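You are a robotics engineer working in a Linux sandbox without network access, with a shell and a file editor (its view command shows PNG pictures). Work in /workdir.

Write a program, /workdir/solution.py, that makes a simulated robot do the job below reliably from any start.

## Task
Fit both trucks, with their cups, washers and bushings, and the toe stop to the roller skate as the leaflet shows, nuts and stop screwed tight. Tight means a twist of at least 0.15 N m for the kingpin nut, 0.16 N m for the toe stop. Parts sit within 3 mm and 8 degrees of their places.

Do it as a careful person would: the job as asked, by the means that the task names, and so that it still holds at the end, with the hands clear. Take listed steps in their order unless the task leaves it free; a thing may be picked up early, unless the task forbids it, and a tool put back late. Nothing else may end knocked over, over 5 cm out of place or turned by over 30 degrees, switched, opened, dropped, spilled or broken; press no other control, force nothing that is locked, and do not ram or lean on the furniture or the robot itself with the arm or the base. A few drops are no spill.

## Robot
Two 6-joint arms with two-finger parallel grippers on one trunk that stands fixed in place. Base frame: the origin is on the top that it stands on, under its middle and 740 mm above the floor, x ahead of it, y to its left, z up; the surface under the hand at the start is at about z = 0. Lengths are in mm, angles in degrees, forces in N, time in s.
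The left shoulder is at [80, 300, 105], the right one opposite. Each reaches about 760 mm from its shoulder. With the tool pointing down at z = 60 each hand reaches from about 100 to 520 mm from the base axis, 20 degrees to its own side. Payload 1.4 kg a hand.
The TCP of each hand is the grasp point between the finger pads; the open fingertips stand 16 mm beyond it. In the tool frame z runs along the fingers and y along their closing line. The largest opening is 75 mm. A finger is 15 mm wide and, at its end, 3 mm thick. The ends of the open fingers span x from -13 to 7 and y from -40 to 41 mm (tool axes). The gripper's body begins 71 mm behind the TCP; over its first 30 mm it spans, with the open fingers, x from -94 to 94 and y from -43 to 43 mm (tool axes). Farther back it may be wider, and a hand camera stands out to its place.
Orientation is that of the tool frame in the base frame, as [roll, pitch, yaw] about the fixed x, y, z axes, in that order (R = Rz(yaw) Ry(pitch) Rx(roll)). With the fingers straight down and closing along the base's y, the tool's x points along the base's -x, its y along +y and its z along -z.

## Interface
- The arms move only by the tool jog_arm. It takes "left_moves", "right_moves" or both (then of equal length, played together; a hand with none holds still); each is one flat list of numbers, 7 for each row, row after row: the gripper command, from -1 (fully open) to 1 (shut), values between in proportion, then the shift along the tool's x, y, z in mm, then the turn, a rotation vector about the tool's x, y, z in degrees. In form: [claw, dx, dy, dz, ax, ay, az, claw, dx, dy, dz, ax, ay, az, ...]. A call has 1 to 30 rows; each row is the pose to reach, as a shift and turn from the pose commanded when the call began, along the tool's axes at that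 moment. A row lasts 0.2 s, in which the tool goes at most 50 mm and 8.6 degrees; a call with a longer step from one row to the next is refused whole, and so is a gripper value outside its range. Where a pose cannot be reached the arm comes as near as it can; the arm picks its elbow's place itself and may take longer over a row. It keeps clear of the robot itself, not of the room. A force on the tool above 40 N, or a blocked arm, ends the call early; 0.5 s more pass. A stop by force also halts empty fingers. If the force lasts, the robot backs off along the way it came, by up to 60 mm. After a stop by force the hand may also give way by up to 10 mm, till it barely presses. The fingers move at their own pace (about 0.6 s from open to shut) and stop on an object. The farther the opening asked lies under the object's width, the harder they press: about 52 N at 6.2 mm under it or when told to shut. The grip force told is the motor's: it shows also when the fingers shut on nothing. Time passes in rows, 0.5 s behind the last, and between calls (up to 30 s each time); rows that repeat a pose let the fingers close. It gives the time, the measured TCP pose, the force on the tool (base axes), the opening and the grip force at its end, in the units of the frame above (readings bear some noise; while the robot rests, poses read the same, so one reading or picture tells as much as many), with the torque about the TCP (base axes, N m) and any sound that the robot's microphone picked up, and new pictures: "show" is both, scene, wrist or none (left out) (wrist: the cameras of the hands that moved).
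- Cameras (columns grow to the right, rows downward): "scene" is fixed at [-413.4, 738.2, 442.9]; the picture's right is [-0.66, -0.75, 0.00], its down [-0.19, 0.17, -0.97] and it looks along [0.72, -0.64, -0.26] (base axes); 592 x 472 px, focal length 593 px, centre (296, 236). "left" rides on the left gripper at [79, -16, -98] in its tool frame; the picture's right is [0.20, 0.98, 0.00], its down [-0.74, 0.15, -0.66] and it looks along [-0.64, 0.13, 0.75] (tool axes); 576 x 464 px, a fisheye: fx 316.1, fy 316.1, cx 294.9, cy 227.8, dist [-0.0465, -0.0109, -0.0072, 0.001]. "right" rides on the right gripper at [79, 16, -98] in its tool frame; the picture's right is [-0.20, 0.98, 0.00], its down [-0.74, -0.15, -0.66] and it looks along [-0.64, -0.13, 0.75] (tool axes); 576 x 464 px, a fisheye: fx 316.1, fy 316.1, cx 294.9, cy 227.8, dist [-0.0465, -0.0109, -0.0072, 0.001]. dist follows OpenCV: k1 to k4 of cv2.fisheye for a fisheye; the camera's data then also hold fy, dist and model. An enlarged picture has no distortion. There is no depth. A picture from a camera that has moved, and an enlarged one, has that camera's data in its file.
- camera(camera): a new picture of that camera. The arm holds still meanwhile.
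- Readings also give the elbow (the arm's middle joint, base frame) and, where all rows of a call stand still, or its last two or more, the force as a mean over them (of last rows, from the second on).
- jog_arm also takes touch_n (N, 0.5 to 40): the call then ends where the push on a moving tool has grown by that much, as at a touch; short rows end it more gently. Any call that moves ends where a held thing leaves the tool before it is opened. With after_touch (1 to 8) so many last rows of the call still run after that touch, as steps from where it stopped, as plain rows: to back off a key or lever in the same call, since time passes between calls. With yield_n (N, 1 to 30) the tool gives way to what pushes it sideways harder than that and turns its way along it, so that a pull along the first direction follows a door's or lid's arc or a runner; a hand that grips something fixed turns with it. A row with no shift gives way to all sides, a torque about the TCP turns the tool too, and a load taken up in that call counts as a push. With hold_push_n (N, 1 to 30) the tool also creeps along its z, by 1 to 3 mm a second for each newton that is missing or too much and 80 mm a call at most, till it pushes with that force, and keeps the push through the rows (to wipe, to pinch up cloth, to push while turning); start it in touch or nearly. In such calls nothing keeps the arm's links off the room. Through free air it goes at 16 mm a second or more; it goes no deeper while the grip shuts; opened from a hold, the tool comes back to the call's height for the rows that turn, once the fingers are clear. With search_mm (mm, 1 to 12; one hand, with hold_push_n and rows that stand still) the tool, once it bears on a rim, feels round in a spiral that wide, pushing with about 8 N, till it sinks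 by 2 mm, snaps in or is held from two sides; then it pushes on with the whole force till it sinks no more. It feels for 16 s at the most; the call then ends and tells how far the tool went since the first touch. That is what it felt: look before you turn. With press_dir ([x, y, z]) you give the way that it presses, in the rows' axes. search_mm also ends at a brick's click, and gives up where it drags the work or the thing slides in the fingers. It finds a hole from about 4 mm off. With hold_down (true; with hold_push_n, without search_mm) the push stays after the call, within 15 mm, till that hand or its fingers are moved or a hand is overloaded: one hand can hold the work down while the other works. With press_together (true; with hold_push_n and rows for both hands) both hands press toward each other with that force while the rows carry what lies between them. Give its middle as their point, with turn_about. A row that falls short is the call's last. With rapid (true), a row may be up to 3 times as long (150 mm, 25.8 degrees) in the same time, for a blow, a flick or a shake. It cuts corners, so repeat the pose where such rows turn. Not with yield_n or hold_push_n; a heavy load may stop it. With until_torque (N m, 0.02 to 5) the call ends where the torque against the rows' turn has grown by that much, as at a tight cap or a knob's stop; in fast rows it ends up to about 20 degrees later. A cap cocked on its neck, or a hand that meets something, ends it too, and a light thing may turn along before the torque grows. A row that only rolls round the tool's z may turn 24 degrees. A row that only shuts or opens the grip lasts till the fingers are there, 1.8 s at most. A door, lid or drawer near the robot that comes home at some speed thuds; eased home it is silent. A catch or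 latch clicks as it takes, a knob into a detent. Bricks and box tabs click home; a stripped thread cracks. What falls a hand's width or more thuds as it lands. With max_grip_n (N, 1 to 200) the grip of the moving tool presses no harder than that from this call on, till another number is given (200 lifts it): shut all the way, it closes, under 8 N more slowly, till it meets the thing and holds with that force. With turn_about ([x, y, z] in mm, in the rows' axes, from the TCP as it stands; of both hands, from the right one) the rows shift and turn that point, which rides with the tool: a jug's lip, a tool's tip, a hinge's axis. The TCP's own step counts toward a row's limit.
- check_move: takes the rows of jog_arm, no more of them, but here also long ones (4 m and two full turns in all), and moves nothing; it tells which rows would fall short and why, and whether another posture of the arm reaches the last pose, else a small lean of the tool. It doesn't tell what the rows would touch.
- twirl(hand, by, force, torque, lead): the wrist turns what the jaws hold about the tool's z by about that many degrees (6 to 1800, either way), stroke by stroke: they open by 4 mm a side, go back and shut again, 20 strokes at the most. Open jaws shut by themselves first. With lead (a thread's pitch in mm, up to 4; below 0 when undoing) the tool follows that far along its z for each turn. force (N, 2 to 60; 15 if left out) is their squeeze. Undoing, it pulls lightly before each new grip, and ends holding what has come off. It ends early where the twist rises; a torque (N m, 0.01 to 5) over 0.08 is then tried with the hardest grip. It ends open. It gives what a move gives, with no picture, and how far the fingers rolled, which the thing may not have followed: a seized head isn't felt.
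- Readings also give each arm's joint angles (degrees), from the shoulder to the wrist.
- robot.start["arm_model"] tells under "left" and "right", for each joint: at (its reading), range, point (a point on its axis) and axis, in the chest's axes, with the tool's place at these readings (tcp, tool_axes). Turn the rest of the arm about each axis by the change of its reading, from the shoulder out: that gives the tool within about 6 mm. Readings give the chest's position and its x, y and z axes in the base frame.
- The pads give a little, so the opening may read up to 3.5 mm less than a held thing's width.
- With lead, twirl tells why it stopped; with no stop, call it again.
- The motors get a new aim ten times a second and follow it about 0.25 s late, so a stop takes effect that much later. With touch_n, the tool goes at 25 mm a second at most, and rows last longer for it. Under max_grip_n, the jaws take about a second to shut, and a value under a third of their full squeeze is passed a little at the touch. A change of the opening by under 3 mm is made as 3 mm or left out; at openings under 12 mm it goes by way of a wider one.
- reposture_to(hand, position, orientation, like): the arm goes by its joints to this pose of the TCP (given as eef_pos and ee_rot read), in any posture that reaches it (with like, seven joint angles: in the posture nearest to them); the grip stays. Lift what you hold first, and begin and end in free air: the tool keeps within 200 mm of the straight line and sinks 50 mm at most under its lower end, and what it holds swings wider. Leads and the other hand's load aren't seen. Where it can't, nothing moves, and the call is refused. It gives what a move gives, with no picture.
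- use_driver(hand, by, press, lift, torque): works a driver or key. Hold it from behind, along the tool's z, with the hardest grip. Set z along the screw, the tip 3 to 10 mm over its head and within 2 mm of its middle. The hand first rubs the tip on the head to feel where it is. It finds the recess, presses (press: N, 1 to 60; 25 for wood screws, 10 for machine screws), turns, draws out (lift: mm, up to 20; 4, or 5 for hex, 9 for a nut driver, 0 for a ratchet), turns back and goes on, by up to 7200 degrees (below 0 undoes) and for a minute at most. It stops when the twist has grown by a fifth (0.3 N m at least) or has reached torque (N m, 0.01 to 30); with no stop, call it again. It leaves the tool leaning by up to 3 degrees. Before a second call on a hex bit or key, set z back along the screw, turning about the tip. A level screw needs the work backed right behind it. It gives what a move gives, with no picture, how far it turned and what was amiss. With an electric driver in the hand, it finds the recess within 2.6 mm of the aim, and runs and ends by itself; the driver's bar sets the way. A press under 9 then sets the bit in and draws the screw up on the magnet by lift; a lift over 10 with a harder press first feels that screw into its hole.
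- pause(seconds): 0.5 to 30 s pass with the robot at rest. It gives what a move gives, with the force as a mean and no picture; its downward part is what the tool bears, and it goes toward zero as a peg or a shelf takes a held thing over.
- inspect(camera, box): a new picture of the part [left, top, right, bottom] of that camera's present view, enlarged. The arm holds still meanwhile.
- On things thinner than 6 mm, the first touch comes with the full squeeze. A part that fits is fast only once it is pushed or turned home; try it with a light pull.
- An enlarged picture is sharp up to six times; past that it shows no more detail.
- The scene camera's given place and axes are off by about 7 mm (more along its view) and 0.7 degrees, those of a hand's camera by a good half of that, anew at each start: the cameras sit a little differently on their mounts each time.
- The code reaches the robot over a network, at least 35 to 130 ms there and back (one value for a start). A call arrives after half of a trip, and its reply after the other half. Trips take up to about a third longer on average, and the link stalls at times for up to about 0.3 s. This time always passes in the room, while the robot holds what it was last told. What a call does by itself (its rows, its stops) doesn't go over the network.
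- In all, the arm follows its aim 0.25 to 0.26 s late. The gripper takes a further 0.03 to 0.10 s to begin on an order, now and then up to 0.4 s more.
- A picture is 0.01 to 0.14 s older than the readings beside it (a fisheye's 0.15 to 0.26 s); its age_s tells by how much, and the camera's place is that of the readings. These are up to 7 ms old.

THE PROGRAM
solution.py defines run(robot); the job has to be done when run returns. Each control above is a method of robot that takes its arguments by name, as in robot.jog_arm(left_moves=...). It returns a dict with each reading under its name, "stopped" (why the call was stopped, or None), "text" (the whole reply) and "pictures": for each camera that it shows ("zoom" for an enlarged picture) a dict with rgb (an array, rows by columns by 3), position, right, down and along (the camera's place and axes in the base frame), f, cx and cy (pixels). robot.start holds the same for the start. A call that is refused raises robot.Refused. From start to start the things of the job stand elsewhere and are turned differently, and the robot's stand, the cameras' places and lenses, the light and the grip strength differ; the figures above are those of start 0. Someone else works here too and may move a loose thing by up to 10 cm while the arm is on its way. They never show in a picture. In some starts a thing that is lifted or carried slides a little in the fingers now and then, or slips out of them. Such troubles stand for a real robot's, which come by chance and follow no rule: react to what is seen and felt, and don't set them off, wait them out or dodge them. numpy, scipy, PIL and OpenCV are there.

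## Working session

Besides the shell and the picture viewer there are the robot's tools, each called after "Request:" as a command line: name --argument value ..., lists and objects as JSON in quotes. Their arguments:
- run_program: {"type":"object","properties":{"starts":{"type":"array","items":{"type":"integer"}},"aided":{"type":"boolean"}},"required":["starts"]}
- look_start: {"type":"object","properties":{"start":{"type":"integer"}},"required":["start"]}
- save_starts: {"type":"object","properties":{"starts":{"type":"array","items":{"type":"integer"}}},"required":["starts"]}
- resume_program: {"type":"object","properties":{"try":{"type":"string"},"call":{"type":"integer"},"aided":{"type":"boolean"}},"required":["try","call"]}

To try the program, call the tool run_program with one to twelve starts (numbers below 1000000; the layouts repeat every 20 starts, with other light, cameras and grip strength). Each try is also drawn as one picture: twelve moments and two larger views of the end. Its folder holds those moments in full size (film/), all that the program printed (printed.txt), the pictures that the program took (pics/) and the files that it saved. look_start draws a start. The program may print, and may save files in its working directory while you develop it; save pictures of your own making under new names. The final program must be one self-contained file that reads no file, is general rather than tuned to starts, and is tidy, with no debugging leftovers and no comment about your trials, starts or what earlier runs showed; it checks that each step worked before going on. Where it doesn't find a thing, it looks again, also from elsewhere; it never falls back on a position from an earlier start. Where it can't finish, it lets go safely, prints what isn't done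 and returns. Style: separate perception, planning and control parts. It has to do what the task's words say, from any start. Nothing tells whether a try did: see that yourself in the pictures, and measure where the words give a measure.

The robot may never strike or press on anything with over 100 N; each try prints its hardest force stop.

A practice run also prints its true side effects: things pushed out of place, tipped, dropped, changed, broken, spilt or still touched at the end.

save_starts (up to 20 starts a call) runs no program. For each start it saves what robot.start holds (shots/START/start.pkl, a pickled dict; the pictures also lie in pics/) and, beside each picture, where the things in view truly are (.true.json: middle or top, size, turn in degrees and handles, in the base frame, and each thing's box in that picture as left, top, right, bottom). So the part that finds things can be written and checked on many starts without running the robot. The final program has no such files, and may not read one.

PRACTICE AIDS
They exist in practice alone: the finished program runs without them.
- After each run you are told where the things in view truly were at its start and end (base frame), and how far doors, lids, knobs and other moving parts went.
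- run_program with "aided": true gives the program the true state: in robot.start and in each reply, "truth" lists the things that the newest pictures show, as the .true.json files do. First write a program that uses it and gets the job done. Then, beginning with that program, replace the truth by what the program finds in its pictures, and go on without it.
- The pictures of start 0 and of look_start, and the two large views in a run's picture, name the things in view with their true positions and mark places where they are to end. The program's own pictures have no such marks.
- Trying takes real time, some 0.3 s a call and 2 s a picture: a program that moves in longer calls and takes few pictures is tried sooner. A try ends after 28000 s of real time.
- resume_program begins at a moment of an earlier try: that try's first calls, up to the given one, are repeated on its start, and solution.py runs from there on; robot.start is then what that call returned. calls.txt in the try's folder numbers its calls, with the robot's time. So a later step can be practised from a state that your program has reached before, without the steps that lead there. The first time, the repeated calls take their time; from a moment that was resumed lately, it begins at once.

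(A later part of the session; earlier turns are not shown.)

```bash
cd /workdir && cat src/c_robot.py
```

```text
# ======================================================================================
# The robot: kinematics, outer shape, and the error of its readings
# ======================================================================================

SIDES = {"left": 1, "right": -1}
JOINT_LOW = np.array([-148, -88, 2, -88, 2, -118.0])
JOINT_HIGH = np.array([173, 118, 175, 88, 178, 118.0])
UPPER_ARM, FOREARM, WRIST_LINK = 264.0, (245.0, 0.0, 60.0), 74.0
FLANGE = pose(rot([0, 90, 0]), [166.25, 0, -44])


def shoulder(side):
    return np.array([60, 300 * side, 105.1])


def link_poses(side, q):
    """Poses of the five links and the tool, for joint angles of shape (..., 6)."""
    q = np.asarray(q, float)
    joints = ((shoulder(side), -side * EZ, 0), ((20, 0, 0), EY, 0), ((0, 0, UPPER_ARM), EY, 90),
              (FOREARM, EY, 0), ((WRIST_LINK, 0, 0), side * EZ, 90), ((0, 0, 0), -side * EX, 0))
    T, links = np.eye(4), []
    for i, (origin, axis, zero) in enumerate(joints):
        T = T @ pose(rot((q[..., i, None] - zero) * axis), origin)
        links.append(T)
    return links[:5] + [T @ FLANGE]


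def forward(side, q):
    return link_poses(side, q)[-1]


def backward(side, T):
    """Joint angles for tool poses of shape (..., 4, 4); beyond the limits where there are none."""
    flange = T @ inverse(FLANGE)
    wrist = flange[..., :3, 3] - shoulder(side)
    swing = np.arctan2(wrist[..., 1], wrist[..., 0])
    R = rot(-swing[..., None] / DEG * EZ) @ flange[..., :3, :3]
    pitch = np.arctan2(-R[..., 2, 0], R[..., 0, 0])
    out = norm(wrist[..., :2]) - 20 - WRIST_LINK * np.cos(pitch)
    up = wrist[..., 2] + WRIST_LINK * np.sin(pitch)
    span = np.hypot(out, up)
    cosine = (UPPER_ARM ** 2 + span ** 2 - np.dot(FOREARM, FOREARM)) / (2 * UPPER_ARM * span)
    lean = np.arctan2(out, up) - np.arccos(np.clip(cosine, -1, 1))
    droop = np.arctan2(FOREARM[2], FOREARM[0]) - np.arctan2(
        up - UPPER_ARM * np.cos(lean), out - UPPER_ARM * np.sin(lean))
    q = np.stack([-side * swing, lean, droop - lean + np.pi / 2, pitch - droop,
                  np.pi / 2 + side * np.arcsin(np.clip(R[..., 1, 0], -1, 1)),
                  side * np.arctan2(R[..., 1, 2], R[..., 1, 1])], -1) / DEG
    return np.where((np.abs(cosine) < 0.995)[..., None], q, JOINT_LOW - 90)


def slack(q):
    """How far the joints are from their nearest limit."""
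    return np.minimum(q - JOINT_LOW, JOINT_HIGH - q).min(-1)


def aim(bearing, lean, roll=0.0):
    """Tool axes with the fingers leaning `lean` from straight down toward `bearing`."""
    bearing, lean, roll = (np.asarray(a, float)[..., None] for a in (bearing, lean, roll))
    return rot(bearing * EZ) @ rot((180 - lean) * EY) @ rot(roll * EZ)


LINK_BEADS = [
    np.r_[beads((0, 0, -80), (0, 0, -50), 40), beads((20, -15, 0), (20, 15, 0), 46)],
    np.r_[beads((0, 0, 50), (0, 0, 220), 40), beads((0, -15, 264), (0, 15, 264), 46)],
    np.r_[beads((60, 0, 60), (215, 0, 60), 30), beads((245, -12, 60), (245, 12, 60), 36)],
    beads((55, 0, 55), (74, 0, 60), 40),
    beads((0, 0, 20), (30, 0, 0), 32),
]
MAST = [drum(shift((10, 0, 0)), 50, 0, 90), drum(pose(rot([0, -21, 0]), (27, 0, 70)), 22, 0, 520),
        slab(ORIGIN, (-190, -70, 560), (-50, 70, 720))]

WIDE_OPEN = 75.0
PAD = np.array([0, 0, 10.5])
TIP_CORNERS = np.array([(6, 0, 16), (-6.6, 0, 16)])
# Each section of a finger is its z, the x of its back and of its front, and its thickness.
FINGER_SECTIONS = [(14.6, -7.5, 6.1, 3), (11, -10.5, 6, 3.8), (7, -14, 6, 4.6), (2, -18.5, 6, 5.6),
                   (-4, -24, 6, 6.8), (-11, -31, 6.5, 9), (-20, -39, 7, 13), (-33, -53, 8, 19), (-52, -90, 10, 28)]
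FINGER_KNUCKLE = [(5.8, 1.05, -9.4), (5.8, 7.35, -9.4), (-28.5, 1.05, -9.4), (-28.5, 5.2, -9.4)]
FINGER_SHAPES = {sign: [
    Block("finger", np.multiply(corners, (1, sign, 1)), crease=179, weight=weight) for corners, weight in (
        (FINGER_KNUCKLE + [(x, y, 15.3) for x in (6, -6.6) for y in (-0.2, 3)], 1),
        (FINGER_KNUCKLE + [(5.4, 3.45, -57), (5.4, 27.4, -57), (-70.7, 3.45, -57), (-70.7, 17, -57)], 1),
        (box((-90, 2, -75), (9, 32, -50)), 0))] for sign in (-1, 1)}
PALM_SHAPE = [Block("finger", box((-94, -50, -100), (11, 50, -66)), weight=0),
              Lathe("finger", rod(34, -210, -100), at=shift((-44, 0, 0)), weight=0)]
CAMERA_SHAPE = [Block("finger", box((-16, -16, -26), (16, 16, -0.5)), weight=0)]


def hand_beads(side, gap):
    """Spheres that cover the gripper and its camera, in the tool's axes."""
    lens = np.array([83, -17 * side, -103])
    rows = [beads((-44, 0, -105), (-44, 0, -150), 36), beads(lens, lens + (3, 0, -3), 21),
            beads(lens, (-15, 0, -118), 9)]
    rows += [beads((x, -34, -82), (x, 34, -82), 18) for x in (-80, -56, -32, -8)]
    for sign in (-1, 1):
        for z, back, front, thick in FINGER_SECTIONS:
            r = thick / 2
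            rows.append(beads((back + r, sign * (gap / 2 + r), z), (front - r, sign * (gap / 2 + r), z), r))
    return np.concatenate(rows)


def coarse(spheres):
    return spheres[(spheres[:, 3] > 4) | (np.arange(len(spheres)) % 5 == 0)]


def weight_moments(side, q):
    """The moment of the arm's own weight about each joint, roughly, in N m."""
    links = link_poses(side, q)
    weights = ((1, (0, 0, 150), 14), (2, (130, 0, 50), 10), (3, (60, 0, 50), 5), (5, (-40, 0, -110), 8))
    moments = []
    for joint, axis in enumerate((2, 1, 1, 1, 2, 0)):
        hinge = links[min(joint, 4)]
        lever = sum(newtons * (links[k][..., :3, :] @ np.r_[p, 1] - hinge[..., :3, 3])
                    for k, p, newtons in weights if k >= joint)
        moments.append((np.cross(lever, -EZ) * hinge[..., :3, axis]).sum(-1) / 1000)
    return np.stack(moments, -1)


class Calibration:
    """A Kalman filter for where the hands truly are, given what the motors read.

    The state has rows of six: the pose of the robot in the world, then for each arm the errors
    of its stand and of its tool, and joint errors that are constant, grow with the angle, grow
    with the weight borne, follow the backlash, or hold only near the present posture.
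    """

    ROBOT_SIGMA = [(0.1, 0.1, 2, 20, 20, 0.5)]
    ARM_SIGMA = [(0.2, 0.2, 0.1, 1.5, 1.5, 1.5), (0.4, 0.4, 0.4, 1, 1, 1), (1, 1, 1, 2, 2, 3),
                 (0.3, 0.3, 0.3, 0.5, 0.5, 0.5), (0.01, 0.1, 0.1, 0.5, 0.5, 0.5),
                 (0.15, 0.03, 0.03, 0.1, 0.15, 0.15), (0.1, 0.08, 0.08, 0.2, 0.25, 0.3)]
    FLOOR = np.diag(np.square([0.06, 0.06, 0.06, 0.25, 0.25, 0.25]))
    NEARBY = 25.0

    def __init__(self):
        self.origin = ORIGIN
        self.sigma = np.ravel(self.ROBOT_SIGMA + 2 * self.ARM_SIGMA)
        self.state, self.cov = np.zeros(len(self.sigma)), np.diag(self.sigma ** 2)

    @property
    def base(self):
        return from_twist(self.state[:6]) @ self.origin

    def _entries(self, side):
        return np.r_[0:6, 6 * len(self.ARM_SIGMA) * (side < 0) + np.arange(6, 6 + 6 * len(self.ARM_SIGMA))]

    def tool_pose(self, side, q, backlash, change=0.0):
        state = self.state[self._entries(side)] + change
        robot, stand, tool, zero, gain, sag, play, near = np.moveaxis(state.reshape(state.shape[:-1] + (-1, 6)), -2, 0)
        q = q + zero + gain * (q - (20, 25, 80, 45, 90, 0)) / 60 + sag * weight_moments(side, q) + play * backlash + near
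        stand = shift(shoulder(side)) @ from_twist(stand) @ shift(-shoulder(side))
        return from_twist(robot) @ self.origin @ stand @ forward(side, q) @ from_twist(tool)

    def expect(self, side, q, backlash):
        """The tool's pose, its slopes along the state, and its covariance."""
        entries = self._entries(side)
        T = self.tool_pose(side, q, backlash, 1e-3 * np.eye(len(entries) + 1)[:, 1:])
        J = np.zeros((6, len(self.state)))
        J[:, entries] = to_twist(inverse(T[0]) @ T[1:]).T / 1e-3
        return T[0], J, J @ self.cov @ J.T + self.FLOOR

    def learn(self, side, q, backlash, seen, seen_cov):
        """Takes over a tool pose that a fit has found, starting from the expected one."""
        T, J, cov = self.expect(side, q, backlash)
        gain = self.cov @ J.T @ np.linalg.inv(cov)
        self.state = self.state + gain @ to_twist(inverse(T) @ seen)
        self.cov = self.cov - gain @ (cov - seen_cov) @ gain.T

    def travel(self, side, degrees):
        """Forgets what held only near the former posture."""
        near, kept = self._entries(side)[-6:], np.exp(-degrees / self.NEARBY)
        self.state[near] *= kept
        self.cov[near] *= kept
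        self.cov[:, near] *= kept
        self.cov[near, near] += (1 - kept ** 2) * self.sigma[near] ** 2


def read_pose(reply, name):
    R = Rotation.from_euler("xyz", reply[name + "_ee_rot"], degrees=True).as_matrix()
    return pose(R, reply[name + "_eef_pos"])


def camera_pose(data):
    R = Rotation.from_matrix(np.transpose([data["right"], data["down"], data["along"]])).as_matrix()
    return pose(R, data["position"])


class Arm:
    """What is known of one arm. `goal` is the commanded pose, in the terms of the readings."""

    def __init__(self, name, start, calibration):
        self.name, self.side, self.calibration = name, SIDES[name], calibration
        self.goal, self.opening, self.squeeze = read_pose(start, name), WIDE_OPEN, None
        self.backlash, self.lag = np.zeros(6), np.zeros(6)
        self.tool = Frame(ORIGIN)
        self.camera = Frame(inverse(self.goal) @ camera_pose(start["pictures"][name]), parent=self.tool)
        self.lens, self.cast = Lens(start["pictures"][name]), np.zeros(2)
        self.fingers = {sign: Frame(ORIGIN, parent=self.tool) for sign in (-1, 1)}
        self.q, self.held = backward(self.side, self.goal), None
        self.read(start)

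    def read(self, reply):
        q = backward(self.side, read_pose(reply, self.name))
        self.gap = reply[self.name + "_finger_gap"]
        self.force, self.torque = (np.array(reply[self.name + key]) for key in ("_ft_force", "_wrist_torque"))
        self.calibration.travel(self.side, max(np.abs(q - self.q).max() - 1, 0.2))
        self.q = q
        self.refresh()

    def refresh(self):
        T, _, cov = self.calibration.expect(self.side, self.q, self.backlash)
        self.tool.expect(T, cov)
        for sign, finger in self.fingers.items():
            finger.T = shift(EY * sign * self.gap / 2)

    def learn(self, fit):
        self.calibration.learn(self.side, self.q, self.backlash, self.tool.T, fit.covariance(self.tool))

    def true_pose(self, q):
        return self.calibration.tool_pose(self.side, q, self.backlash)

    def solve(self, T):
        """The joint readings at which the tool truly has the poses T."""
        q = backward(self.side, inverse(self.calibration.base) @ T)
        for _ in range(3):
            q = np.clip(q, JOINT_LOW - 15, JOINT_HIGH + 15)
            q = backward(self.side, forward(self.side, q) @ inverse(self.true_pose(q)) @ T)
        return q

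    def scene(self):
        return [(PALM_SHAPE, self.tool), (CAMERA_SHAPE, self.camera),
                *[(FINGER_SHAPES[sign], finger) for sign, finger in self.fingers.items()]]

    def hand(self, gap=None):
        """Spheres that cover the hand and what it holds."""
        spheres = hand_beads(self.side, self.gap if gap is None else gap)
        if self.held is None:
            return spheres
        load = self.held.kind.beads
        return np.r_[spheres, np.c_[place_beads(self.held.frame.T, load), load[:, 3]]]

    def body(self, q):
        """Spheres that cover the whole arm in the world, at one posture or several."""
        links = [self.calibration.base @ T for T in link_poses(self.side, np.atleast_2d(q))[:5]]
        links.append(self.true_pose(np.atleast_2d(q)))
        return np.concatenate([np.c_[centres, group[:, 3]]
                               for T, group in zip(links, LINK_BEADS + [coarse(self.hand())])
                               for centres in place_beads(T, group)])
```

```bash
cd /workdir && cat src/d_fit.py src/e_world.py
```

```text
# ======================================================================================
# Perception
# ======================================================================================

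def ramp(x, zero, one):
    return np.clip((x - zero) / (one - zero), 0, 1)


def likeness(paint, rg, gb, grey):
    """How well colours (log red/green, log green/blue, brightness) suit a paint, from 0 to 1."""
    if paint == "yellow":
        return ramp(gb - 0.5 * rg, 0.38, 0.6) * ramp(rg, -0.15, -0.03)
    if paint == "pink":
        return ramp(rg - gb, 0.2, 0.45) * ramp(gb, 0.05, -0.05)
    if paint == "teal":
        return ramp(rg, -0.17, -0.3)
    if paint == "mat":
        return ramp(rg - 0.4 * gb, -0.02, -0.06) * ramp(rg, -0.26, -0.18) * ramp(gb, 0.4, 0.28)
    if paint == "wood":
        return ramp(rg + gb, 0.18, 0.36) * ramp(gb, 0.08, 0.18) * ramp(gb - 0.5 * rg, 0.6, 0.4)
    if paint == "sole":
        return ramp(gb, 0.04, 0.12) * ramp(gb, 0.6, 0.45) * ramp(rg, -0.12, -0.04) * ramp(grey, 40, 70)
    plain = ramp(np.hypot(rg - 0.03, gb - 0.06), 0.5, 0.25)
    if paint == "white":
        return plain * ramp(grey, 40, 80) * ramp(rg - 0.4 * gb, -0.11, -0.06) * ramp(rg + gb, 0.48, 0.36)
    if paint in ("black", "finger"):
        return plain * ramp(grey, 170, 100)
    if paint == "steel":
        return np.maximum(plain, 0.5)
    return np.ones_like(rg)


class Lens:
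    """Maps between points in the camera's axes and pixels."""

    def __init__(self, data):
        self.focal = np.array([data["f"], data.get("fy", data["f"])], float)
        self.centre = np.array([data["cx"], data["cy"]], float) - 0.5
        self.size = np.array(data["rgb"].shape[1::-1])
        self.dist = data["dist"] if data.get("model") == "fisheye" else None

    def _bend(self, theta):
        return theta * np.polyval(np.r_[self.dist[::-1], 1], theta ** 2)

    def pixels(self, X):
        if self.dist is None:
            return self.centre + self.focal * X[..., :2] / np.maximum(X[..., 2:], 1e-3)
        side = norm(X[..., :2])[..., None] + 1e-9
        theta = np.minimum(np.arctan2(side, X[..., 2:]), 1.4)
        return self.centre + self.focal * self._bend(theta) * X[..., :2] / side

    def rays(self, uv):
        xy = (np.asarray(uv, float) - self.centre) / self.focal
        if self.dist is None:
            return unit(np.concatenate([xy, np.ones_like(xy[..., :1])], -1))
        table = np.linspace(0, 1.4, 1000)
        theta = np.interp(norm(xy), self._bend(table), table)[..., None]
        return np.concatenate([unit(xy) * np.sin(theta), np.cos(theta)], -1)

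    def shows(self, X, margin=4):
        uv = self.pixels(X)
        inside = ((uv > margin) & (uv < self.size - 1 - margin)).all(-1) & (X[..., 2] > 0)
        return inside if self.dist is None else inside & (unit(X)[..., 2] > 0.6)


class Picture(Lens):
    """A picture with the frame of its camera and that camera's colour cast."""

    def __init__(self, data, camera, cast=(0.0, 0.0)):
        super().__init__(data)
        self.camera, self.cast = camera, cast
        self.rgb = cv2.GaussianBlur(np.asarray(data["rgb"], np.float32), (0, 0), 0.8)

    def colours(self, rgb):
        logs = np.log(rgb + 8)
        return (logs[..., 0] - logs[..., 1] - self.cast[0],
                logs[..., 1] - logs[..., 2] - self.cast[1], rgb.mean(-1))

    def sample(self, uv):
        uv = uv.astype(np.float32)
        return cv2.remap(self.rgb, uv[..., 0], uv[..., 1], cv2.INTER_LINEAR,
                         borderMode=cv2.BORDER_REPLICATE)

    def project(self, points):
        return self.pixels(apply(inverse(self.camera.world), points))

    def on_level(self, uv, z):
        """Where the rays of these pixels meet the level plane at height z."""
        C = self.camera.world
        rays = self.rays(uv) @ C[:3, :3].T
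        return C[:3, 3] + rays * (z - C[2, 3]) / np.minimum(rays[..., 2:], -1e-3)


def solids_of(scene):
    """A scene lists (shape, frame), and a shape lists solids."""
    return [(solid, frame, frame.world @ solid.at) for shape, frame in scene for solid in shape]


def cast_rays(solids, eye, rays):
    """Depth and index of the first solid that each ray meets (-1 for none)."""
    nearest, which = np.full(len(rays), np.inf), np.full(len(rays), -1)
    for index, (solid, _, T) in enumerate(solids):
        toward = apply(T, solid.middle) - eye
        near = np.flatnonzero(toward @ toward - (rays @ toward) ** 2 <= solid.bound ** 2)
        if len(near):
            depth = solid.depth((eye - T[:3, 3]) @ T[:3, :3], rays[near] @ T[:3, :3])
            closer = depth < nearest[near]
            nearest[near[closer]], which[near[closer]] = depth[closer], index
    return nearest, which


class Outline:
    """The edges that the `drawn` frames of a scene should show in a picture."""

    def __init__(self, picture, scene, drawn, spacing=6.0):
        self.picture, self.solids = picture, solids_of(scene)
        C = picture.camera.world
        eye, R = C[:3, 3], C[:3, :3]
        rows = [np.zeros((0, 7))]
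        for index, (solid, frame, T) in enumerate(self.solids):
            if solid.weight > 0 and frame in drawn:
                local = (eye - T[:3, 3]) @ T[:3, :3]
                step = spacing * norm(local - solid.middle) / picture.focal[0]
                rows += [np.c_[apply(T, points), along @ T[:3, :3].T, np.full(len(points), index)]
                         for points, along in solid.edges(local, step)]
        rows = np.concatenate(rows)
        rows = rows[picture.shows((rows[:, :3] - eye) @ R)]
        sight = rows[:, :3] - eye
        rows = rows[cast_rays(self.solids, eye, unit(sight))[0] > norm(sight) - 0.4]
        self.points, self.owner = rows[:, :3], rows[:, 6].astype(int)
        self.uv = picture.project(self.points)
        self.along = unit(picture.project(self.points + 0.01 * rows[:, 3:6]) - self.uv)
        self.across = self.along[:, ::-1] * [-1, 1]
        self.gain = np.stack([((picture.project(self.points + 0.01 * e) - self.uv) * self.across).sum(1)
                              for e in np.eye(3)], 1) / 0.01
        paints = np.array([solid.paint for solid, _, _ in self.solids] + ["any"])
        self.sides = [paints[cast_rays(self.solids, eye, picture.rays(self.uv + s * self.across) @ R.T)[1]]
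                      for s in (-2.5, 2.5)]
        seam = (self.sides[0] == "finger") & (self.sides[1] == "finger")
        self.weight = np.array([solid.weight for solid, _, _ in self.solids])[self.owner] * ~seam

    def of(self, frame):
        """Which edge points ride on this frame."""
        return np.array([frame in own.chain() for _, own, _ in self.solids])[self.owner]

    def jacobian(self, frames):
        blocks = []
        for frame in frames:
            W = frame.world
            sign = self.of(frame).astype(float) - (frame in self.picture.camera.chain())
            gain = self.gain @ W[:3, :3] * sign[:, None]
            blocks += [np.cross(apply(inverse(W), self.points), gain) * DEG, gain]
        return np.hstack(blocks)

    def sweep(self, reach):
        """The shift of the whole outline, up to `reach` pixels, at which it suits the picture best."""
        if len(self.uv) < 8:
            return np.zeros(2)
        coarseness = max(reach / 24, 1)
        small = cv2.resize(self.picture.rgb, None, fx=1 / coarseness, fy=1 / coarseness, interpolation=cv2.INTER_AREA)
        span, colours = int(reach / coarseness), self.picture.colours(small)
        slopes = np.stack(np.gradient(small, axis=(1, 0)), -1) / (2.5 + 0.04 * colours[2])[..., None, None]
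        strength = norm(norm(slopes)) ** 2

        def shifted(layer, uv):
            u, v = np.clip(((uv + 0.5) / coarseness).astype(int), 0, np.array(layer.shape[::-1]) - 1).T
            windows = np.lib.stride_tricks.sliding_window_view(np.pad(layer, span), (2 * span + 1,) * 2)
            return windows[v, u]

        merits = np.zeros((len(self.uv), 2 * span + 1, 2 * span + 1), np.float32)
        eighths = np.round(np.arctan2(self.across[:, 1], self.across[:, 0]) / np.pi * 8) % 8
        for eighth in np.unique(eighths):
            share = norm(slopes @ heading(22.5 * eighth)[:2]) ** 2 / (strength + 1e-6)
            layer = cv2.GaussianBlur(share ** 4 * strength / (strength + 1), (0, 0), 1.0)
            merits[eighths == eighth] = shifted(layer, self.uv[eighths == eighth])
        for paints, sign in zip(self.sides, (-2, 2)):
            for paint in set(paints) - {"any"}:
                beside = (self.uv + sign * coarseness * self.across)[paints == paint]
                merits[paints == paint] *= 0.3 + 0.7 * shifted(likeness(paint, *colours), beside)
        shifts = np.stack(np.meshgrid(*[np.arange(-span, span + 1)] * 2), -1)
        score = np.tensordot(self.weight, merits, 1) * (1 - 0.2 * (norm(shifts) / span) ** 2)
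        return shifts.reshape(-1, 2)[score.argmax()] * coarseness

    def search(self, reach, keep=4):
        """Offsets (pixels) and merits of the best few edges across each model edge."""
        if not len(self.uv):
            return np.zeros((0, keep)), np.zeros((0, keep))
        steps = np.arange(-reach - 4, reach + 5)
        line = self.uv[:, None] + steps[:, None] * self.across[:, None]
        left, mid, right = (self.picture.sample(line + s * self.along[:, None]) for s in (-1.5, 0, 1.5))
        rgb = (left + mid + right) / 3
        slope = norm(rgb[:, 4:-2] - rgb[:, 2:-4]) / 2
        askew = norm(right - left)[:, 4:-4] / 3
        before, here, after = slope[:, :-2], slope[:, 1:-1], slope[:, 2:]
        contrast = here / (1.2 + 0.02 * rgb[:, 4:-4].mean(-1))
        merit = (here > before) * (here >= after) * ramp(askew / (here + 1e-6), 0.7, 0.3)
        merit = merit * contrast ** 2 / (contrast ** 2 + 2) * (0.75 + 0.25 * np.minimum(contrast / 10, 1))
        colours = self.picture.colours(rgb)
        for first, second in set(zip(*self.sides)):
            rows = (self.sides[0] == first) & (self.sides[1] == second)
            one, two = ([c[rows, span] for c in colours] for span in (slice(1, -7), slice(7, -1)))
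            for paint, other, own, beyond in ((first, second, one, two), (second, first, two, one)):
                merit[rows] *= 0.15 + 0.85 * likeness(paint, *own)
                if paint != other and paint in ("yellow", "pink"):
                    merit[rows] *= 1 - 0.7 * likeness(paint, *beyond)
        offset = steps[4:-4] + 0.5 * (before - after) / np.minimum(before - 2 * here + after, -1e-6)
        best = np.argsort(-merit, axis=1)[:, :keep]
        return np.take_along_axis(offset, best, 1).clip(-999, 999), np.take_along_axis(merit, best, 1)


class Fit:
    """Moves frames until a scene's edges lie on those of the pictures.

    It first slides the outlines as a whole by up to `sweep` pixels. Each round then draws the
    edges anew, searches across them as far as `reaches` says, and solves from several seeds
    within the frames' covariances.
    """

    def __init__(self, pictures, scene, frames, drawn=None, sweep=0, reaches=(14, 5), seeds=12, spacing=6.0):
        self.frames = frames
        stiffness = block_diag(*[np.linalg.inv(frame.cov) for frame in frames])
        for reach in [None] * bool(sweep) + list(reaches):
            self.outlines = [Outline(picture, scene, drawn or frames, spacing) for picture in pictures]
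            J = np.vstack([o.jacobian(frames) for o in self.outlines])
            strayed = np.concatenate([to_twist(inverse(f.prior) @ f.T) for f in frames])
            if reach is None:
                offsets = np.concatenate([o.across @ o.sweep(sweep) for o in self.outlines])
                step = np.linalg.solve(J.T @ J + (len(J) + 1) * stiffness, offsets @ J)
            else:
                offsets, merits = (np.vstack(part) for part in zip(*[o.search(reach) for o in self.outlines]))
                weight = np.concatenate([o.weight for o in self.outlines])
                step = self._solve(J, offsets, merits, weight, stiffness, strayed, reach, seeds)
                seeds = max(seeds // 3, 1)
            for frame, twist in zip(frames, step.reshape(-1, 6)):
                frame.T = frame.T @ from_twist(twist)
        self.cov = np.linalg.inv(self.information + stiffness)

    def _solve(self, J, offsets, merits, weight, stiffness, strayed, reach, seeds):
        rng = np.random.default_rng(0)
        within = stiffness + J.T @ J / (max(len(J), 1) * (0.35 * reach) ** 2)
        x = rng.standard_normal((seeds, len(strayed))) @ np.linalg.cholesky(np.linalg.inv(within)).T
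        x[:2] = 0
        first = np.full(seeds, max(reach / 6, 1.2))
        first[0] = max(reach / 2.5, 1.2)
        for t in np.r_[np.linspace(0, 1, 9), 1, 1]:
            blur = (first ** (1 - t) * 0.8 ** t)[:, None]
            miss = offsets - (x @ J.T)[..., None]
            pull = merits * np.exp(-0.5 * (miss / blur[..., None]) ** 2)
            total = pull.sum(-1)
            trust = 0.5 * weight / (total + 0.3) / blur ** 2
            H = (J.T * (trust * total)[:, None]) @ J
            g = (trust * (pull * miss).sum(-1)) @ J - (x + strayed) @ stiffness
            x = x + np.linalg.solve(H + stiffness, g[..., None])[..., 0]
        score = 0.5 * np.log1p(total / 0.3) @ weight - 0.5 * ((x + strayed) @ stiffness * (x + strayed)).sum(1)
        best = score.argmax()
        self.information = H[best]
        hits = (merits * np.exp(-0.5 * (miss[best] / 1.3) ** 2)).max(-1)
        for outline, part in zip(self.outlines, np.split(hits, np.cumsum([len(o.uv) for o in self.outlines]))):
            outline.hits = part
        return x[best]

    def support(self, frame, view=None):
        """The share of this frame's edges that the pictures (or one of them) confirm."""
        outlines = self.outlines if view is None else [self.outlines[view]]
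        hits = np.concatenate([(o.hits * o.weight)[o.of(frame)] for o in outlines])
        return hits.sum() / (sum(o.weight[o.of(frame)].sum() for o in outlines) + 5)

    def covariance(self, frame):
        i = 6 * self.frames.index(frame)
        return self.cov[i:i + 6, i:i + 6]


class Part:
    """A part that has been seen. `seat` is set once it is on the skate."""

    def __init__(self, kind, T):
        self.kind, self.frame, self.seat = kind, Frame(T), None

    @property
    def centre(self):
        return self.frame.world[:3, 3]

    @property
    def axis(self):
        return self.frame.world[:3, 2]

    def attach(self, parent):
        T = self.frame.world
        self.frame.parent, self.frame.T = parent, inverse(parent.world) @ T if parent else T

    def doubt(self, tilt, spin, sideways, height):
        """Lets fits move the part by about so much, reckoned about and along the vertical."""
        R = block_diag(*[self.frame.world[:3, :3]] * 2)
        self.frame.expect(self.frame.T, R.T @ np.diag(np.square([tilt, tilt, spin, sideways, sideways, height])) @ R)


class World:
    """All that is known of the arms and the parts."""

    def __init__(self, start):
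        self.calibration = Calibration()
        self.arms = [Arm(name, start, self.calibration) for name in SIDES]
        self.bench, self.skate, self.parts = Frame(ORIGIN), Frame(ORIGIN), []

    def other(self, arm):
        return self.arms[arm is self.arms[0]]

    def scene(self):
        return [(BENCH_SHAPE, self.bench), (SKATE_SHAPE, self.skate), *self.arms[0].scene(), *self.arms[1].scene(),
                *[(part.kind.shape, part.frame) for part in self.parts]]

    def find_mount(self, arm, pictures, nominal):
        """Finds where the camera sits on the hand, from the fingers' outlines."""
        arm.camera.prior, arm.camera.cov = nominal, np.diag(np.square([0.25, 0.25, 0.25, 3.5, 3.5, 3.5]))
        scale = pictures[0].focal[0] / arm.lens.focal[0]
        return Fit(pictures, arm.scene(), [arm.camera], list(arm.fingers.values()), 25 * scale,
                   (int(12 * scale), 8, 4), 24, 3)

    def find_hand(self, arm, picture):
        """Corrects the calibration from the board and the skate, if the picture confirms them."""
        doubt = np.sqrt(np.diag(arm.tool.cov))
        reach = int(np.clip(2.5 * picture.focal[0] * (norm(doubt[:3]) * DEG + norm(doubt[3:]) / 250), 10, 50))
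        fit = Fit([picture], self.scene(), [arm.tool], [self.bench, self.skate], 0, (reach, 8, 4), 32, 4)
        confirmed = fit.outlines[0].hits.sum() > 25 and fit.outlines[0].hits.mean() > 0.35
        if confirmed:
            arm.learn(fit)
        for each in self.arms:
            each.refresh()
        return confirmed

    def find_part(self, part, pictures, sweep_mm):
        """Fits a loose part that is about where it is believed to be; gives the share of its edges seen."""
        scale = pictures[0].focal[0] / norm(part.centre - pictures[0].camera.world[:3, 3])
        fit = Fit(pictures, self.scene(), [part.frame], None, sweep_mm * scale, (int(2.5 * scale + 4), 8, 4), 24, 5)
        return fit.support(part.frame)

    def find_at_skate(self, part, pictures, sweep_mm):
        """Fits the hands to the skate, then a part; gives the share of its edges seen in each picture."""
        scene, landmarks = self.scene(), [self.skate]
        for arm, picture in pictures.items():
            scale = picture.focal[0] / norm(part.centre - picture.camera.world[:3, 3])
            Fit([picture], scene, [arm.tool], landmarks, 6 * scale, (int(2 * scale), 8), 24, 7)
            Fit([picture], scene, [part.frame], None, sweep_mm * scale, (int(2 * scale),), 24, 7)
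        fit = Fit(list(pictures.values()), scene, [part.frame] + [arm.tool for arm in pictures],
                  landmarks + [part.frame], 0, (16, 6, 4), 24, 6)
        for view, arm in enumerate(pictures):
            if fit.support(self.skate, view) > 0.25:
                arm.learn(fit)
        return [fit.support(part.frame, view) for view in range(len(pictures))]
```

```bash
cd /workdir && cat src/f_space.py src/g_plan.py src/h_rig.py
```

```text
# ======================================================================================
# Planning
# ======================================================================================

class Obstacles:
    """Boxes (pose, three half sizes) and upright drums (pose, radius and half height)."""

    def __init__(self, items):
        self.poses = np.array([T for T, _ in items])
        self.round = np.array([len(half) == 2 for _, half in items])
        self.half = np.array([(half[0], half[-2], half[-1]) for _, half in items], float)

    def _distances(self, points, which):
        T = self.poses[which]
        R = T[:, :3, :3]
        local = (points @ np.hstack(R)).reshape(points.shape[:-1] + (len(T), 3))
        local = np.abs(local - np.einsum("ki,kij->kj", T[:, :3, 3], R))
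        drum = self.round[which]
        local[..., drum, 0] = local[..., drum, 1] = norm(local[..., drum, :2])
        beyond = local - self.half[which]
        inside = np.minimum(beyond.max(-1), 0)
        beyond[..., drum, 1] = 0
        return norm(np.maximum(beyond, 0)) + inside

    def clearance(self, T, spheres, enough=40.0):
        """The gap between the obstacles and spheres that ride on each of the poses T (n, 4, 4)."""
        result = np.full(len(T), enough)
        for group in np.array_split(spheres, -(-len(spheres) // 24)):
            middle = group.mean(0, keepdims=True)
            bound = (norm(group[:, :3] - middle[:, :3]) + group[:, 3]).max()
            near = self._distances(place_beads(T, middle)[:, 0], slice(None)) - bound < result[:, None]
            for k in np.flatnonzero(near.any(0)):
                rows = near[:, k]
                gaps = self._distances(place_beads(T[rows], group), [k])[..., 0] - group[:, 3]
                result[rows] = np.minimum(result[rows], gaps.min(1))
        return result


class Space:
    """Where one arm, with its opening and its load, may go while the other stands still."""

    def __init__(self, arm, obstacles, other=(), gap=None):
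        self.arm, self.other, self.base = arm, other, arm.calibration.base
        things = obstacles + [(self.base @ T, half) for T, half in MAST]
        self.things, self.obstacles = Obstacles(things), Obstacles(things + FLOORS)
        self.hand = arm.hand(gap)

    def hand_clearance(self, T):
        return self.obstacles.clearance(T, self.hand)

    def arm_clearance(self, q):
        """The gap of the links to the room, and of the whole arm to itself and the other arm."""
        q = np.atleast_2d(q)
        links = [self.base @ T for T in link_poses(self.arm.side, q)[:5]] + [self.arm.true_pose(q)]
        groups = LINK_BEADS + [coarse(self.hand)]
        centres = [place_beads(T, group) for T, group in zip(links, groups)]

        def apart(i, others, radii):
            squares = ((centres[i] ** 2).sum(-1)[..., None] + (others ** 2).sum(-1)[..., None, :]
                       - 2 * centres[i] @ np.swapaxes(others, -1, -2))
            return (np.sqrt(np.abs(squares)) - groups[i][:, 3:] - radii).min((1, 2))

        gaps = [self.obstacles.clearance(links[i], groups[i]) for i in (1, 2, 3, 4)]
        gaps += [apart(i, centres[k], groups[k][:, 3]) + 8 for i, k in ((5, 0), (5, 1), (3, 0), (4, 0))]
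        if len(self.other):
            gaps += [apart(i, self.other[:, :3], self.other[:, 3]) - 12 for i in (1, 2, 3, 4, 5)]
        return np.min(gaps, 0)

    def clearance(self, q):
        q = np.atleast_2d(q)
        return np.minimum(self.hand_clearance(self.arm.true_pose(q)), self.arm_clearance(q))

    def route(self, start, goal, margin=18.0):
        """Joint waypoints from start to goal, or None."""
        ends = np.array([start, goal])
        spots, gaps = forward(self.arm.side, ends)[:, :3, 3], self.clearance(ends)

        def free(a, b):
            q = np.linspace(a, b, int(np.abs((b - a) * [1, 1, 1, 0.6, 0.5, 0.3]).max() / 1.5) + 2)
            away = norm(forward(self.arm.side, q)[:, None, :3, 3] - spots)
            return (self.clearance(q) > np.minimum((gaps - 1.5 + 0.15 * away).min(1), margin)).all()

        if free(start, goal):
            return [goal]
        rng = np.random.default_rng(1)
        scale = rng.uniform(0.2, 1, (400, 1)) * [35, 35, 40, 35, 30, 40]
        vias = start + (goal - start) * rng.uniform(0, 1, (400, 1)) + rng.standard_normal((400, 6)) * scale
        vias = vias[(slack(vias) > 3) & (vias[:, 2] > 30)]
        vias = vias[self.clearance(vias) > margin + 8]
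        vias = vias[np.argsort(norm(vias - start) + norm(vias - goal))]
        outward, inward = [], []
        for via in vias:
            leaves, arrives = free(start, via), free(via, goal)
            if leaves and arrives:
                return [via, goal]
            outward += [via] * int(leaves)
            inward += [via] * int(arrives)
            if min(len(outward), len(inward)) >= 6:
                break
        pairs = sorted(itertools.product(outward[:12], inward[:12]),
                       key=lambda p: norm(p[0] - start) + norm(p[1] - p[0]) + norm(goal - p[1]))
        return next(([a, b, goal] for a, b in pairs if free(a, b)), None)


class Seat:
    """Where a part is to end. Over its `pose`, the part first meets the skate at the height `entry`
    and is let go at the height `release`."""

    def __init__(self, name, kind, base, height, entry, release):
        self.name, self.kind, self.pose = name, kind, base @ shift(EZ * height)
        self.entry, self.release = entry - height, release - height

    def at(self, height):
        return shift(EZ * height) @ self.pose


def seats():
    """The leaflet's steps, in their order."""
    axles = [pin @ turn(EZ * yaw) for pin, yaw in zip(PINS, (90, -90))]
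    layers = [("cup", CUP, SOCKETS, 7.9, SOCKET_TOP + 7.9, 7.9),
              ("lower washer", WASHER, PINS, 5.2, PIN_TOP + 1.2, 30),
              ("lower bushing", BUSHING, PINS, 12.4, PIN_TOP + 6, 30),
              ("truck", TRUCK, axles, 21, PIN_TOP + 2.6, 21),
              ("upper bushing", BUSHING, PINS, 29.6, PIN_TOP + 6, 44),
              ("upper washer", WASHER, PINS, 36.8, PIN_TOP + 1.2, 45),
              ("nut", NUT, PINS, 43.5, PIN_TOP + 5.5, 43.5)]
    return [Seat(f"{end} {name}", kind, base, *heights) for name, kind, bases, *heights in layers
            for end, base in zip(("rear", "front"), bases)] + [Seat("toe stop", STOP, BOSS, 29.1, BOSS_TOP + 19, 29.1)]


LEANS = np.array([-75, -60, -45, -30, -15, 0, 12, 22, 28, 34, 40, 46, 53, 62, 75, 88])
BEARINGS = np.arange(-180, 180, 6)
LIFT = 50.0


def grips(kind):
    """Tool poses in the part's frame and their costs. Round parts take these turned about z as well."""
    if kind is TRUCK:
        places = [(shift(AXLE[:3, 3]) @ turn(EY * roll) @ turn(EZ * yaw) @ shift(-EZ * AXLE[2, 3]), abs(roll) / 12)
                  for roll in (0, -12, 12, -24, 24) for yaw in (-90, 90)]
    else:
        places = [(shift(p), norm(p) / 3) for p in ((0, 0, 0), (0, 0, 2), (-3, 0, 0), (3, 0, 0))]
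    found = []
    for lean, (place, cost) in itertools.product(LEANS, places):
        T = pose(aim(0, lean)) @ shift(-PAD)
        T = shift(EZ * (kind.grip_floor - apply(T, TIP_CORNERS)[:, 2].min())) @ T
        found.append((place @ T, cost + abs(lean - 38) / 20))
    return np.array([T for T, _ in found]), np.array([cost for _, cost in found])


def spins(kind, degrees=BEARINGS):
    return ORIGIN[None] if kind is TRUCK else pose(rot(np.asarray(degrees)[:, None] * EZ))


def raised(T, height):
    return shift(EZ * height) @ T


class Planner:
    """Chooses grips, postures and viewpoints."""

    def __init__(self, world):
        self.world, self.rng = world, np.random.default_rng(0)

    def space(self, arm, gap=None, target=None, other=None):
        """`target` is a part that the fingers may touch, `other` the postures of the other arm to avoid."""
        obstacles = FIXTURES + [(part.frame.world @ T, half) for part in self.world.parts if not part.frame.parent
                                for T, half in (part.kind.guards if part is target else part.kind.bulk)]
        return Space(arm, obstacles, () if other is None else self.world.other(arm).body(other), gap)

    @staticmethod
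    def strain(space, T, heights, leeway=0.0):
        """What it costs to move the tool up and down over the poses T; infinite where it can't."""
        cost, alive = np.zeros(len(T)), np.arange(len(T))
        for height in heights:
            if len(alive):
                room = slack(space.arm.solve(raised(T[alive], height)))
                cost[alive] += 2 * ramp(room, 16, 3) / len(heights)
                alive = alive[room > 4.5 - leeway]
        for height in heights:
            if len(alive):
                alive = alive[space.hand_clearance(raised(T[alive], height)) > 0.3 - leeway]
            if len(alive):
                poses = raised(T[alive], height)
                gaps = space.arm_clearance(space.arm.solve(poses))
                cost[alive] += ramp(gaps, 20, 3) + 1.5 * ramp(space.things.clearance(poses, space.hand), 10, 0)
                alive = alive[gaps > 4 - leeway]
        return np.where(np.isin(np.arange(len(T)), alive), cost, np.inf)

    def placing(self, arm, grip, seat, leeway=0.0):
        """The cost of bringing a part to its seat in this grip, and the part's pose there."""
        space = self.space(arm, 2 * seat.kind.radius + 6)
        space.hand = hand_beads(arm.side, 2 * seat.kind.radius + 6)
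        poses = seat.pose @ spins(seat.kind)
        cost = self.strain(space, poses @ grip, (seat.release, seat.entry, seat.entry + 22), leeway)
        if seat.kind in (NUT, STOP):
            stroke = np.zeros(len(cost))
            for i in np.tile(np.flatnonzero(np.isfinite(cost)), 2):
                stroke[i] = stroke[i - 1] + 6
            cost = np.where(stroke > 35, cost / 4 + 400 / np.clip(stroke, 1, 130), np.inf)
        else:
            cost = cost + np.abs(arm.solve(poses @ grip)[:, 4] - 90) / 30
        return cost.min(), poses[cost.argmin()]

    def picking(self, arm, part, onward):
        """The cheapest way to take a part, as (cost, the part's pose, grip, opening).

        `onward(grip)` is the cost of what follows. The pose is turned so that the grip applies to it.
        """
        kind, best = part.kind, (np.inf,)
        faces = [part.frame.world @ turn(EX * flip) for flip in (0, 180)[:1 + kind.two_sided]]
        poses = np.concatenate([T @ spins(kind, np.arctan2(T[2, 1], T[2, 0]) / DEG + BEARINGS[::2]) for T in faces])
        held, costs = grips(kind)
        spaces = [(gap, self.space(arm, gap, part), extra) for gap, extra in ((2 * kind.radius + 14, 0), (2 * kind.radius + 7, 1.5))]
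        for index in np.argsort(costs):
            T = poses @ held[index]
            level = np.flatnonzero((np.abs(T[:, 2, 1]) < 0.55) & (T[:, 2, 2] < -0.3))
            for gap, space, extra in spaces:
                if len(level) and costs[index] + extra < best[0]:
                    cost = self.strain(space, T[level], (0, 20, LIFT)) + 6 * np.abs(T[level, 2, 1]) + costs[index] + extra
                    if cost.min() < best[0] and cost.min() + onward(index) < best[0]:
                        best = (cost.min() + onward(index), poses[level[cost.argmin()]], held[index], gap)
        return best

    def viewpoints(self, space, target, elevations, distances, count=4000):
        """Free postures in which the arm's camera has the target beside its fingers, and the camera's poses."""
        arm, draw = space.arm, lambda low, high: self.rng.uniform(low, high, (count, 1))
        R = rot(draw(0, 360) * EZ) @ rot((90 + draw(*elevations)) * EY)
        eyes = target - R[:, :, 2] * draw(*distances)
        cameras = pose(R @ rot(draw(0, 360) * EZ) @ rot(draw(-18, 18) * EY - draw(17, 26) * EX), eyes)
        T = cameras @ inverse(arm.camera.T)
        chosen = np.flatnonzero(slack(backward(arm.side, inverse(space.base) @ T)) > 3)[:300]
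        if not len(chosen):
            return np.zeros((0, 6)), cameras[:0]
        q = arm.solve(T[chosen])
        free = (slack(q) > 3) & (space.clearance(q) > 18)
        return q[free], cameras[chosen][free]

    def watching(self, arm, worker_postures, scene, spots, across):
        """A posture from which the arm sees these spots, as nearly square to `across` as it can."""
        target = spots.mean(0)
        q, cameras = self.viewpoints(self.space(arm, other=worker_postures), target, (8, 40), (150, 250), 8000)
        solids, costs = solids_of(scene), []
        for eye in cameras[:, :3, 3]:
            hidden = cast_rays(solids, eye, unit(spots - eye))[0] < norm(spots - eye) - 22
            sight = unit(target - eye)
            costs.append(8 * hidden.mean() + 4 * (unit(sight[:2]) @ unit(across[:2])) ** 2 + 3 * abs(sight[2] + 0.35)
                         + norm(target - eye) / 100)
        return q[np.argmin(costs)] if costs else None


# ======================================================================================
# Control
# ======================================================================================

class Trouble(Exception):
    """A step didn't work."""


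class Rig:
    """Moves the arms and takes pictures."""

    RUN_UP = np.array([1.0, 0, 0, 0, 1.5, 1.5])

    def __init__(self, robot, world, planner):
        self.robot, self.world, self.planner = robot, world, planner

    def play(self, arm, postures, opening=None, **options):
        """Commands one posture a row; gives the reason for a stop, if there was one."""
        arm.opening = arm.opening if opening is None else min(opening, WIDE_OPEN)
        postures = np.array(postures)
        while len(postures):
            poses = forward(arm.side, postures[:30])
            twists = to_twist(inverse(arm.goal) @ poses)
            count = int(np.cumprod(norm(twists[:, :3]) < 165).sum())
            rows = np.c_[np.full(count, 1 - 2 * arm.opening / WIDE_OPEN), twists[:count, 3:], twists[:count, :3]]
            reply = self.robot.jog_arm(**{arm.name + "_moves": rows.ravel().tolist()}, **options)
            for step in np.diff([backward(arm.side, arm.goal), *postures[:count]], axis=0):
                arm.backlash = np.clip(arm.backlash + step / 0.35, -1, 1)
            for each in self.world.arms:
                each.read(reply)
            if reply["stopped"]:
                arm.goal = forward(arm.side, arm.q)
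                return reply["stopped"]
            arm.goal, postures = poses[count - 1], postures[count:]
        return None

    @staticmethod
    def glide(arm, start, end):
        """Postures from start to end that begin and end gently and keep to the limits of a row."""
        for count in itertools.count(1):
            share = 0.5 - 0.5 * np.cos(np.linspace(0.4, np.pi - 0.4, count + 1)) / np.cos(0.4)
            postures = start + (end - start) * share[:, None]
            poses = forward(arm.side, postures)
            steps = to_twist(inverse(poses[:-1]) @ poses[1:])
            if norm(steps[:, :3]).max() < 8.2 and norm(steps[:, 3:]).max() < 46:
                return list(postures[1:])

    def follow(self, arm, waypoints, opening=None, **options):
        waypoints = [backward(arm.side, arm.goal), *waypoints]
        stop = self.play(arm, sum((self.glide(arm, a, b) for a, b in zip(waypoints, waypoints[1:])), []),
                         opening, **options)
        if stop:
            raise Trouble(f"the {arm.name} arm was stopped: {stop}")

    def travel(self, arm, q, opening=None):
        """Goes to a posture, round whatever is in the way."""
        space = self.planner.space(arm, max(arm.gap, opening or 0), other=self.world.other(arm).q)
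        route = space.route(arm.q, q) if slack(q) > 0 else None
        if route is None:
            raise Trouble(f"the {arm.name} arm has no way to go")
        self.follow(arm, route + [q], opening)

    def settle(self, arm, T, above=8.0):
        """Brings the tool to a pose by the same run-up each time, so that friction and backlash repeat."""
        high, middle, low = arm.solve(np.array([raised(T, share * above) for share in (1, 0.4, 0)])) + arm.lag
        self.follow(arm, [high - self.RUN_UP] * 2 + [high] * 2 + [middle, low, low])
        arm.lag = np.clip(low - arm.q, -3, 3)

    def slide(self, arm, T, start, end, pace=4.0, opening=None, **options):
        """Moves straight up or down between two heights over a pose, `pace` mm a row."""
        heights = np.linspace(start, end, int(abs(end - start) / pace) + 2)[1:]
        self.follow(arm, arm.solve(np.array([raised(T, height) for height in heights])) + arm.lag, opening, **options)

    def grip(self, arm, opening, rows=3, **options):
        self.follow(arm, [backward(arm.side, arm.goal)] * rows, opening, **options)

    def picture(self, arm):
        return Picture(self.robot.camera(camera=arm.name)["pictures"][arm.name], arm.camera, arm.cast)

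    def close_up(self, arm, centre, radius):
        """An enlarged picture of a sphere."""
        sight = apply(inverse(arm.camera.world), centre)
        half = np.clip(arm.lens.focal[0] * radius / norm(sight), 40, 200)
        middle = np.clip(arm.lens.pixels(sight), half, arm.lens.size - half)
        corners = [int(v) for v in (*(middle - half), *(middle + half))]
        return Picture(self.robot.inspect(camera=arm.name, box=corners)["pictures"]["zoom"], arm.camera, arm.cast)
```

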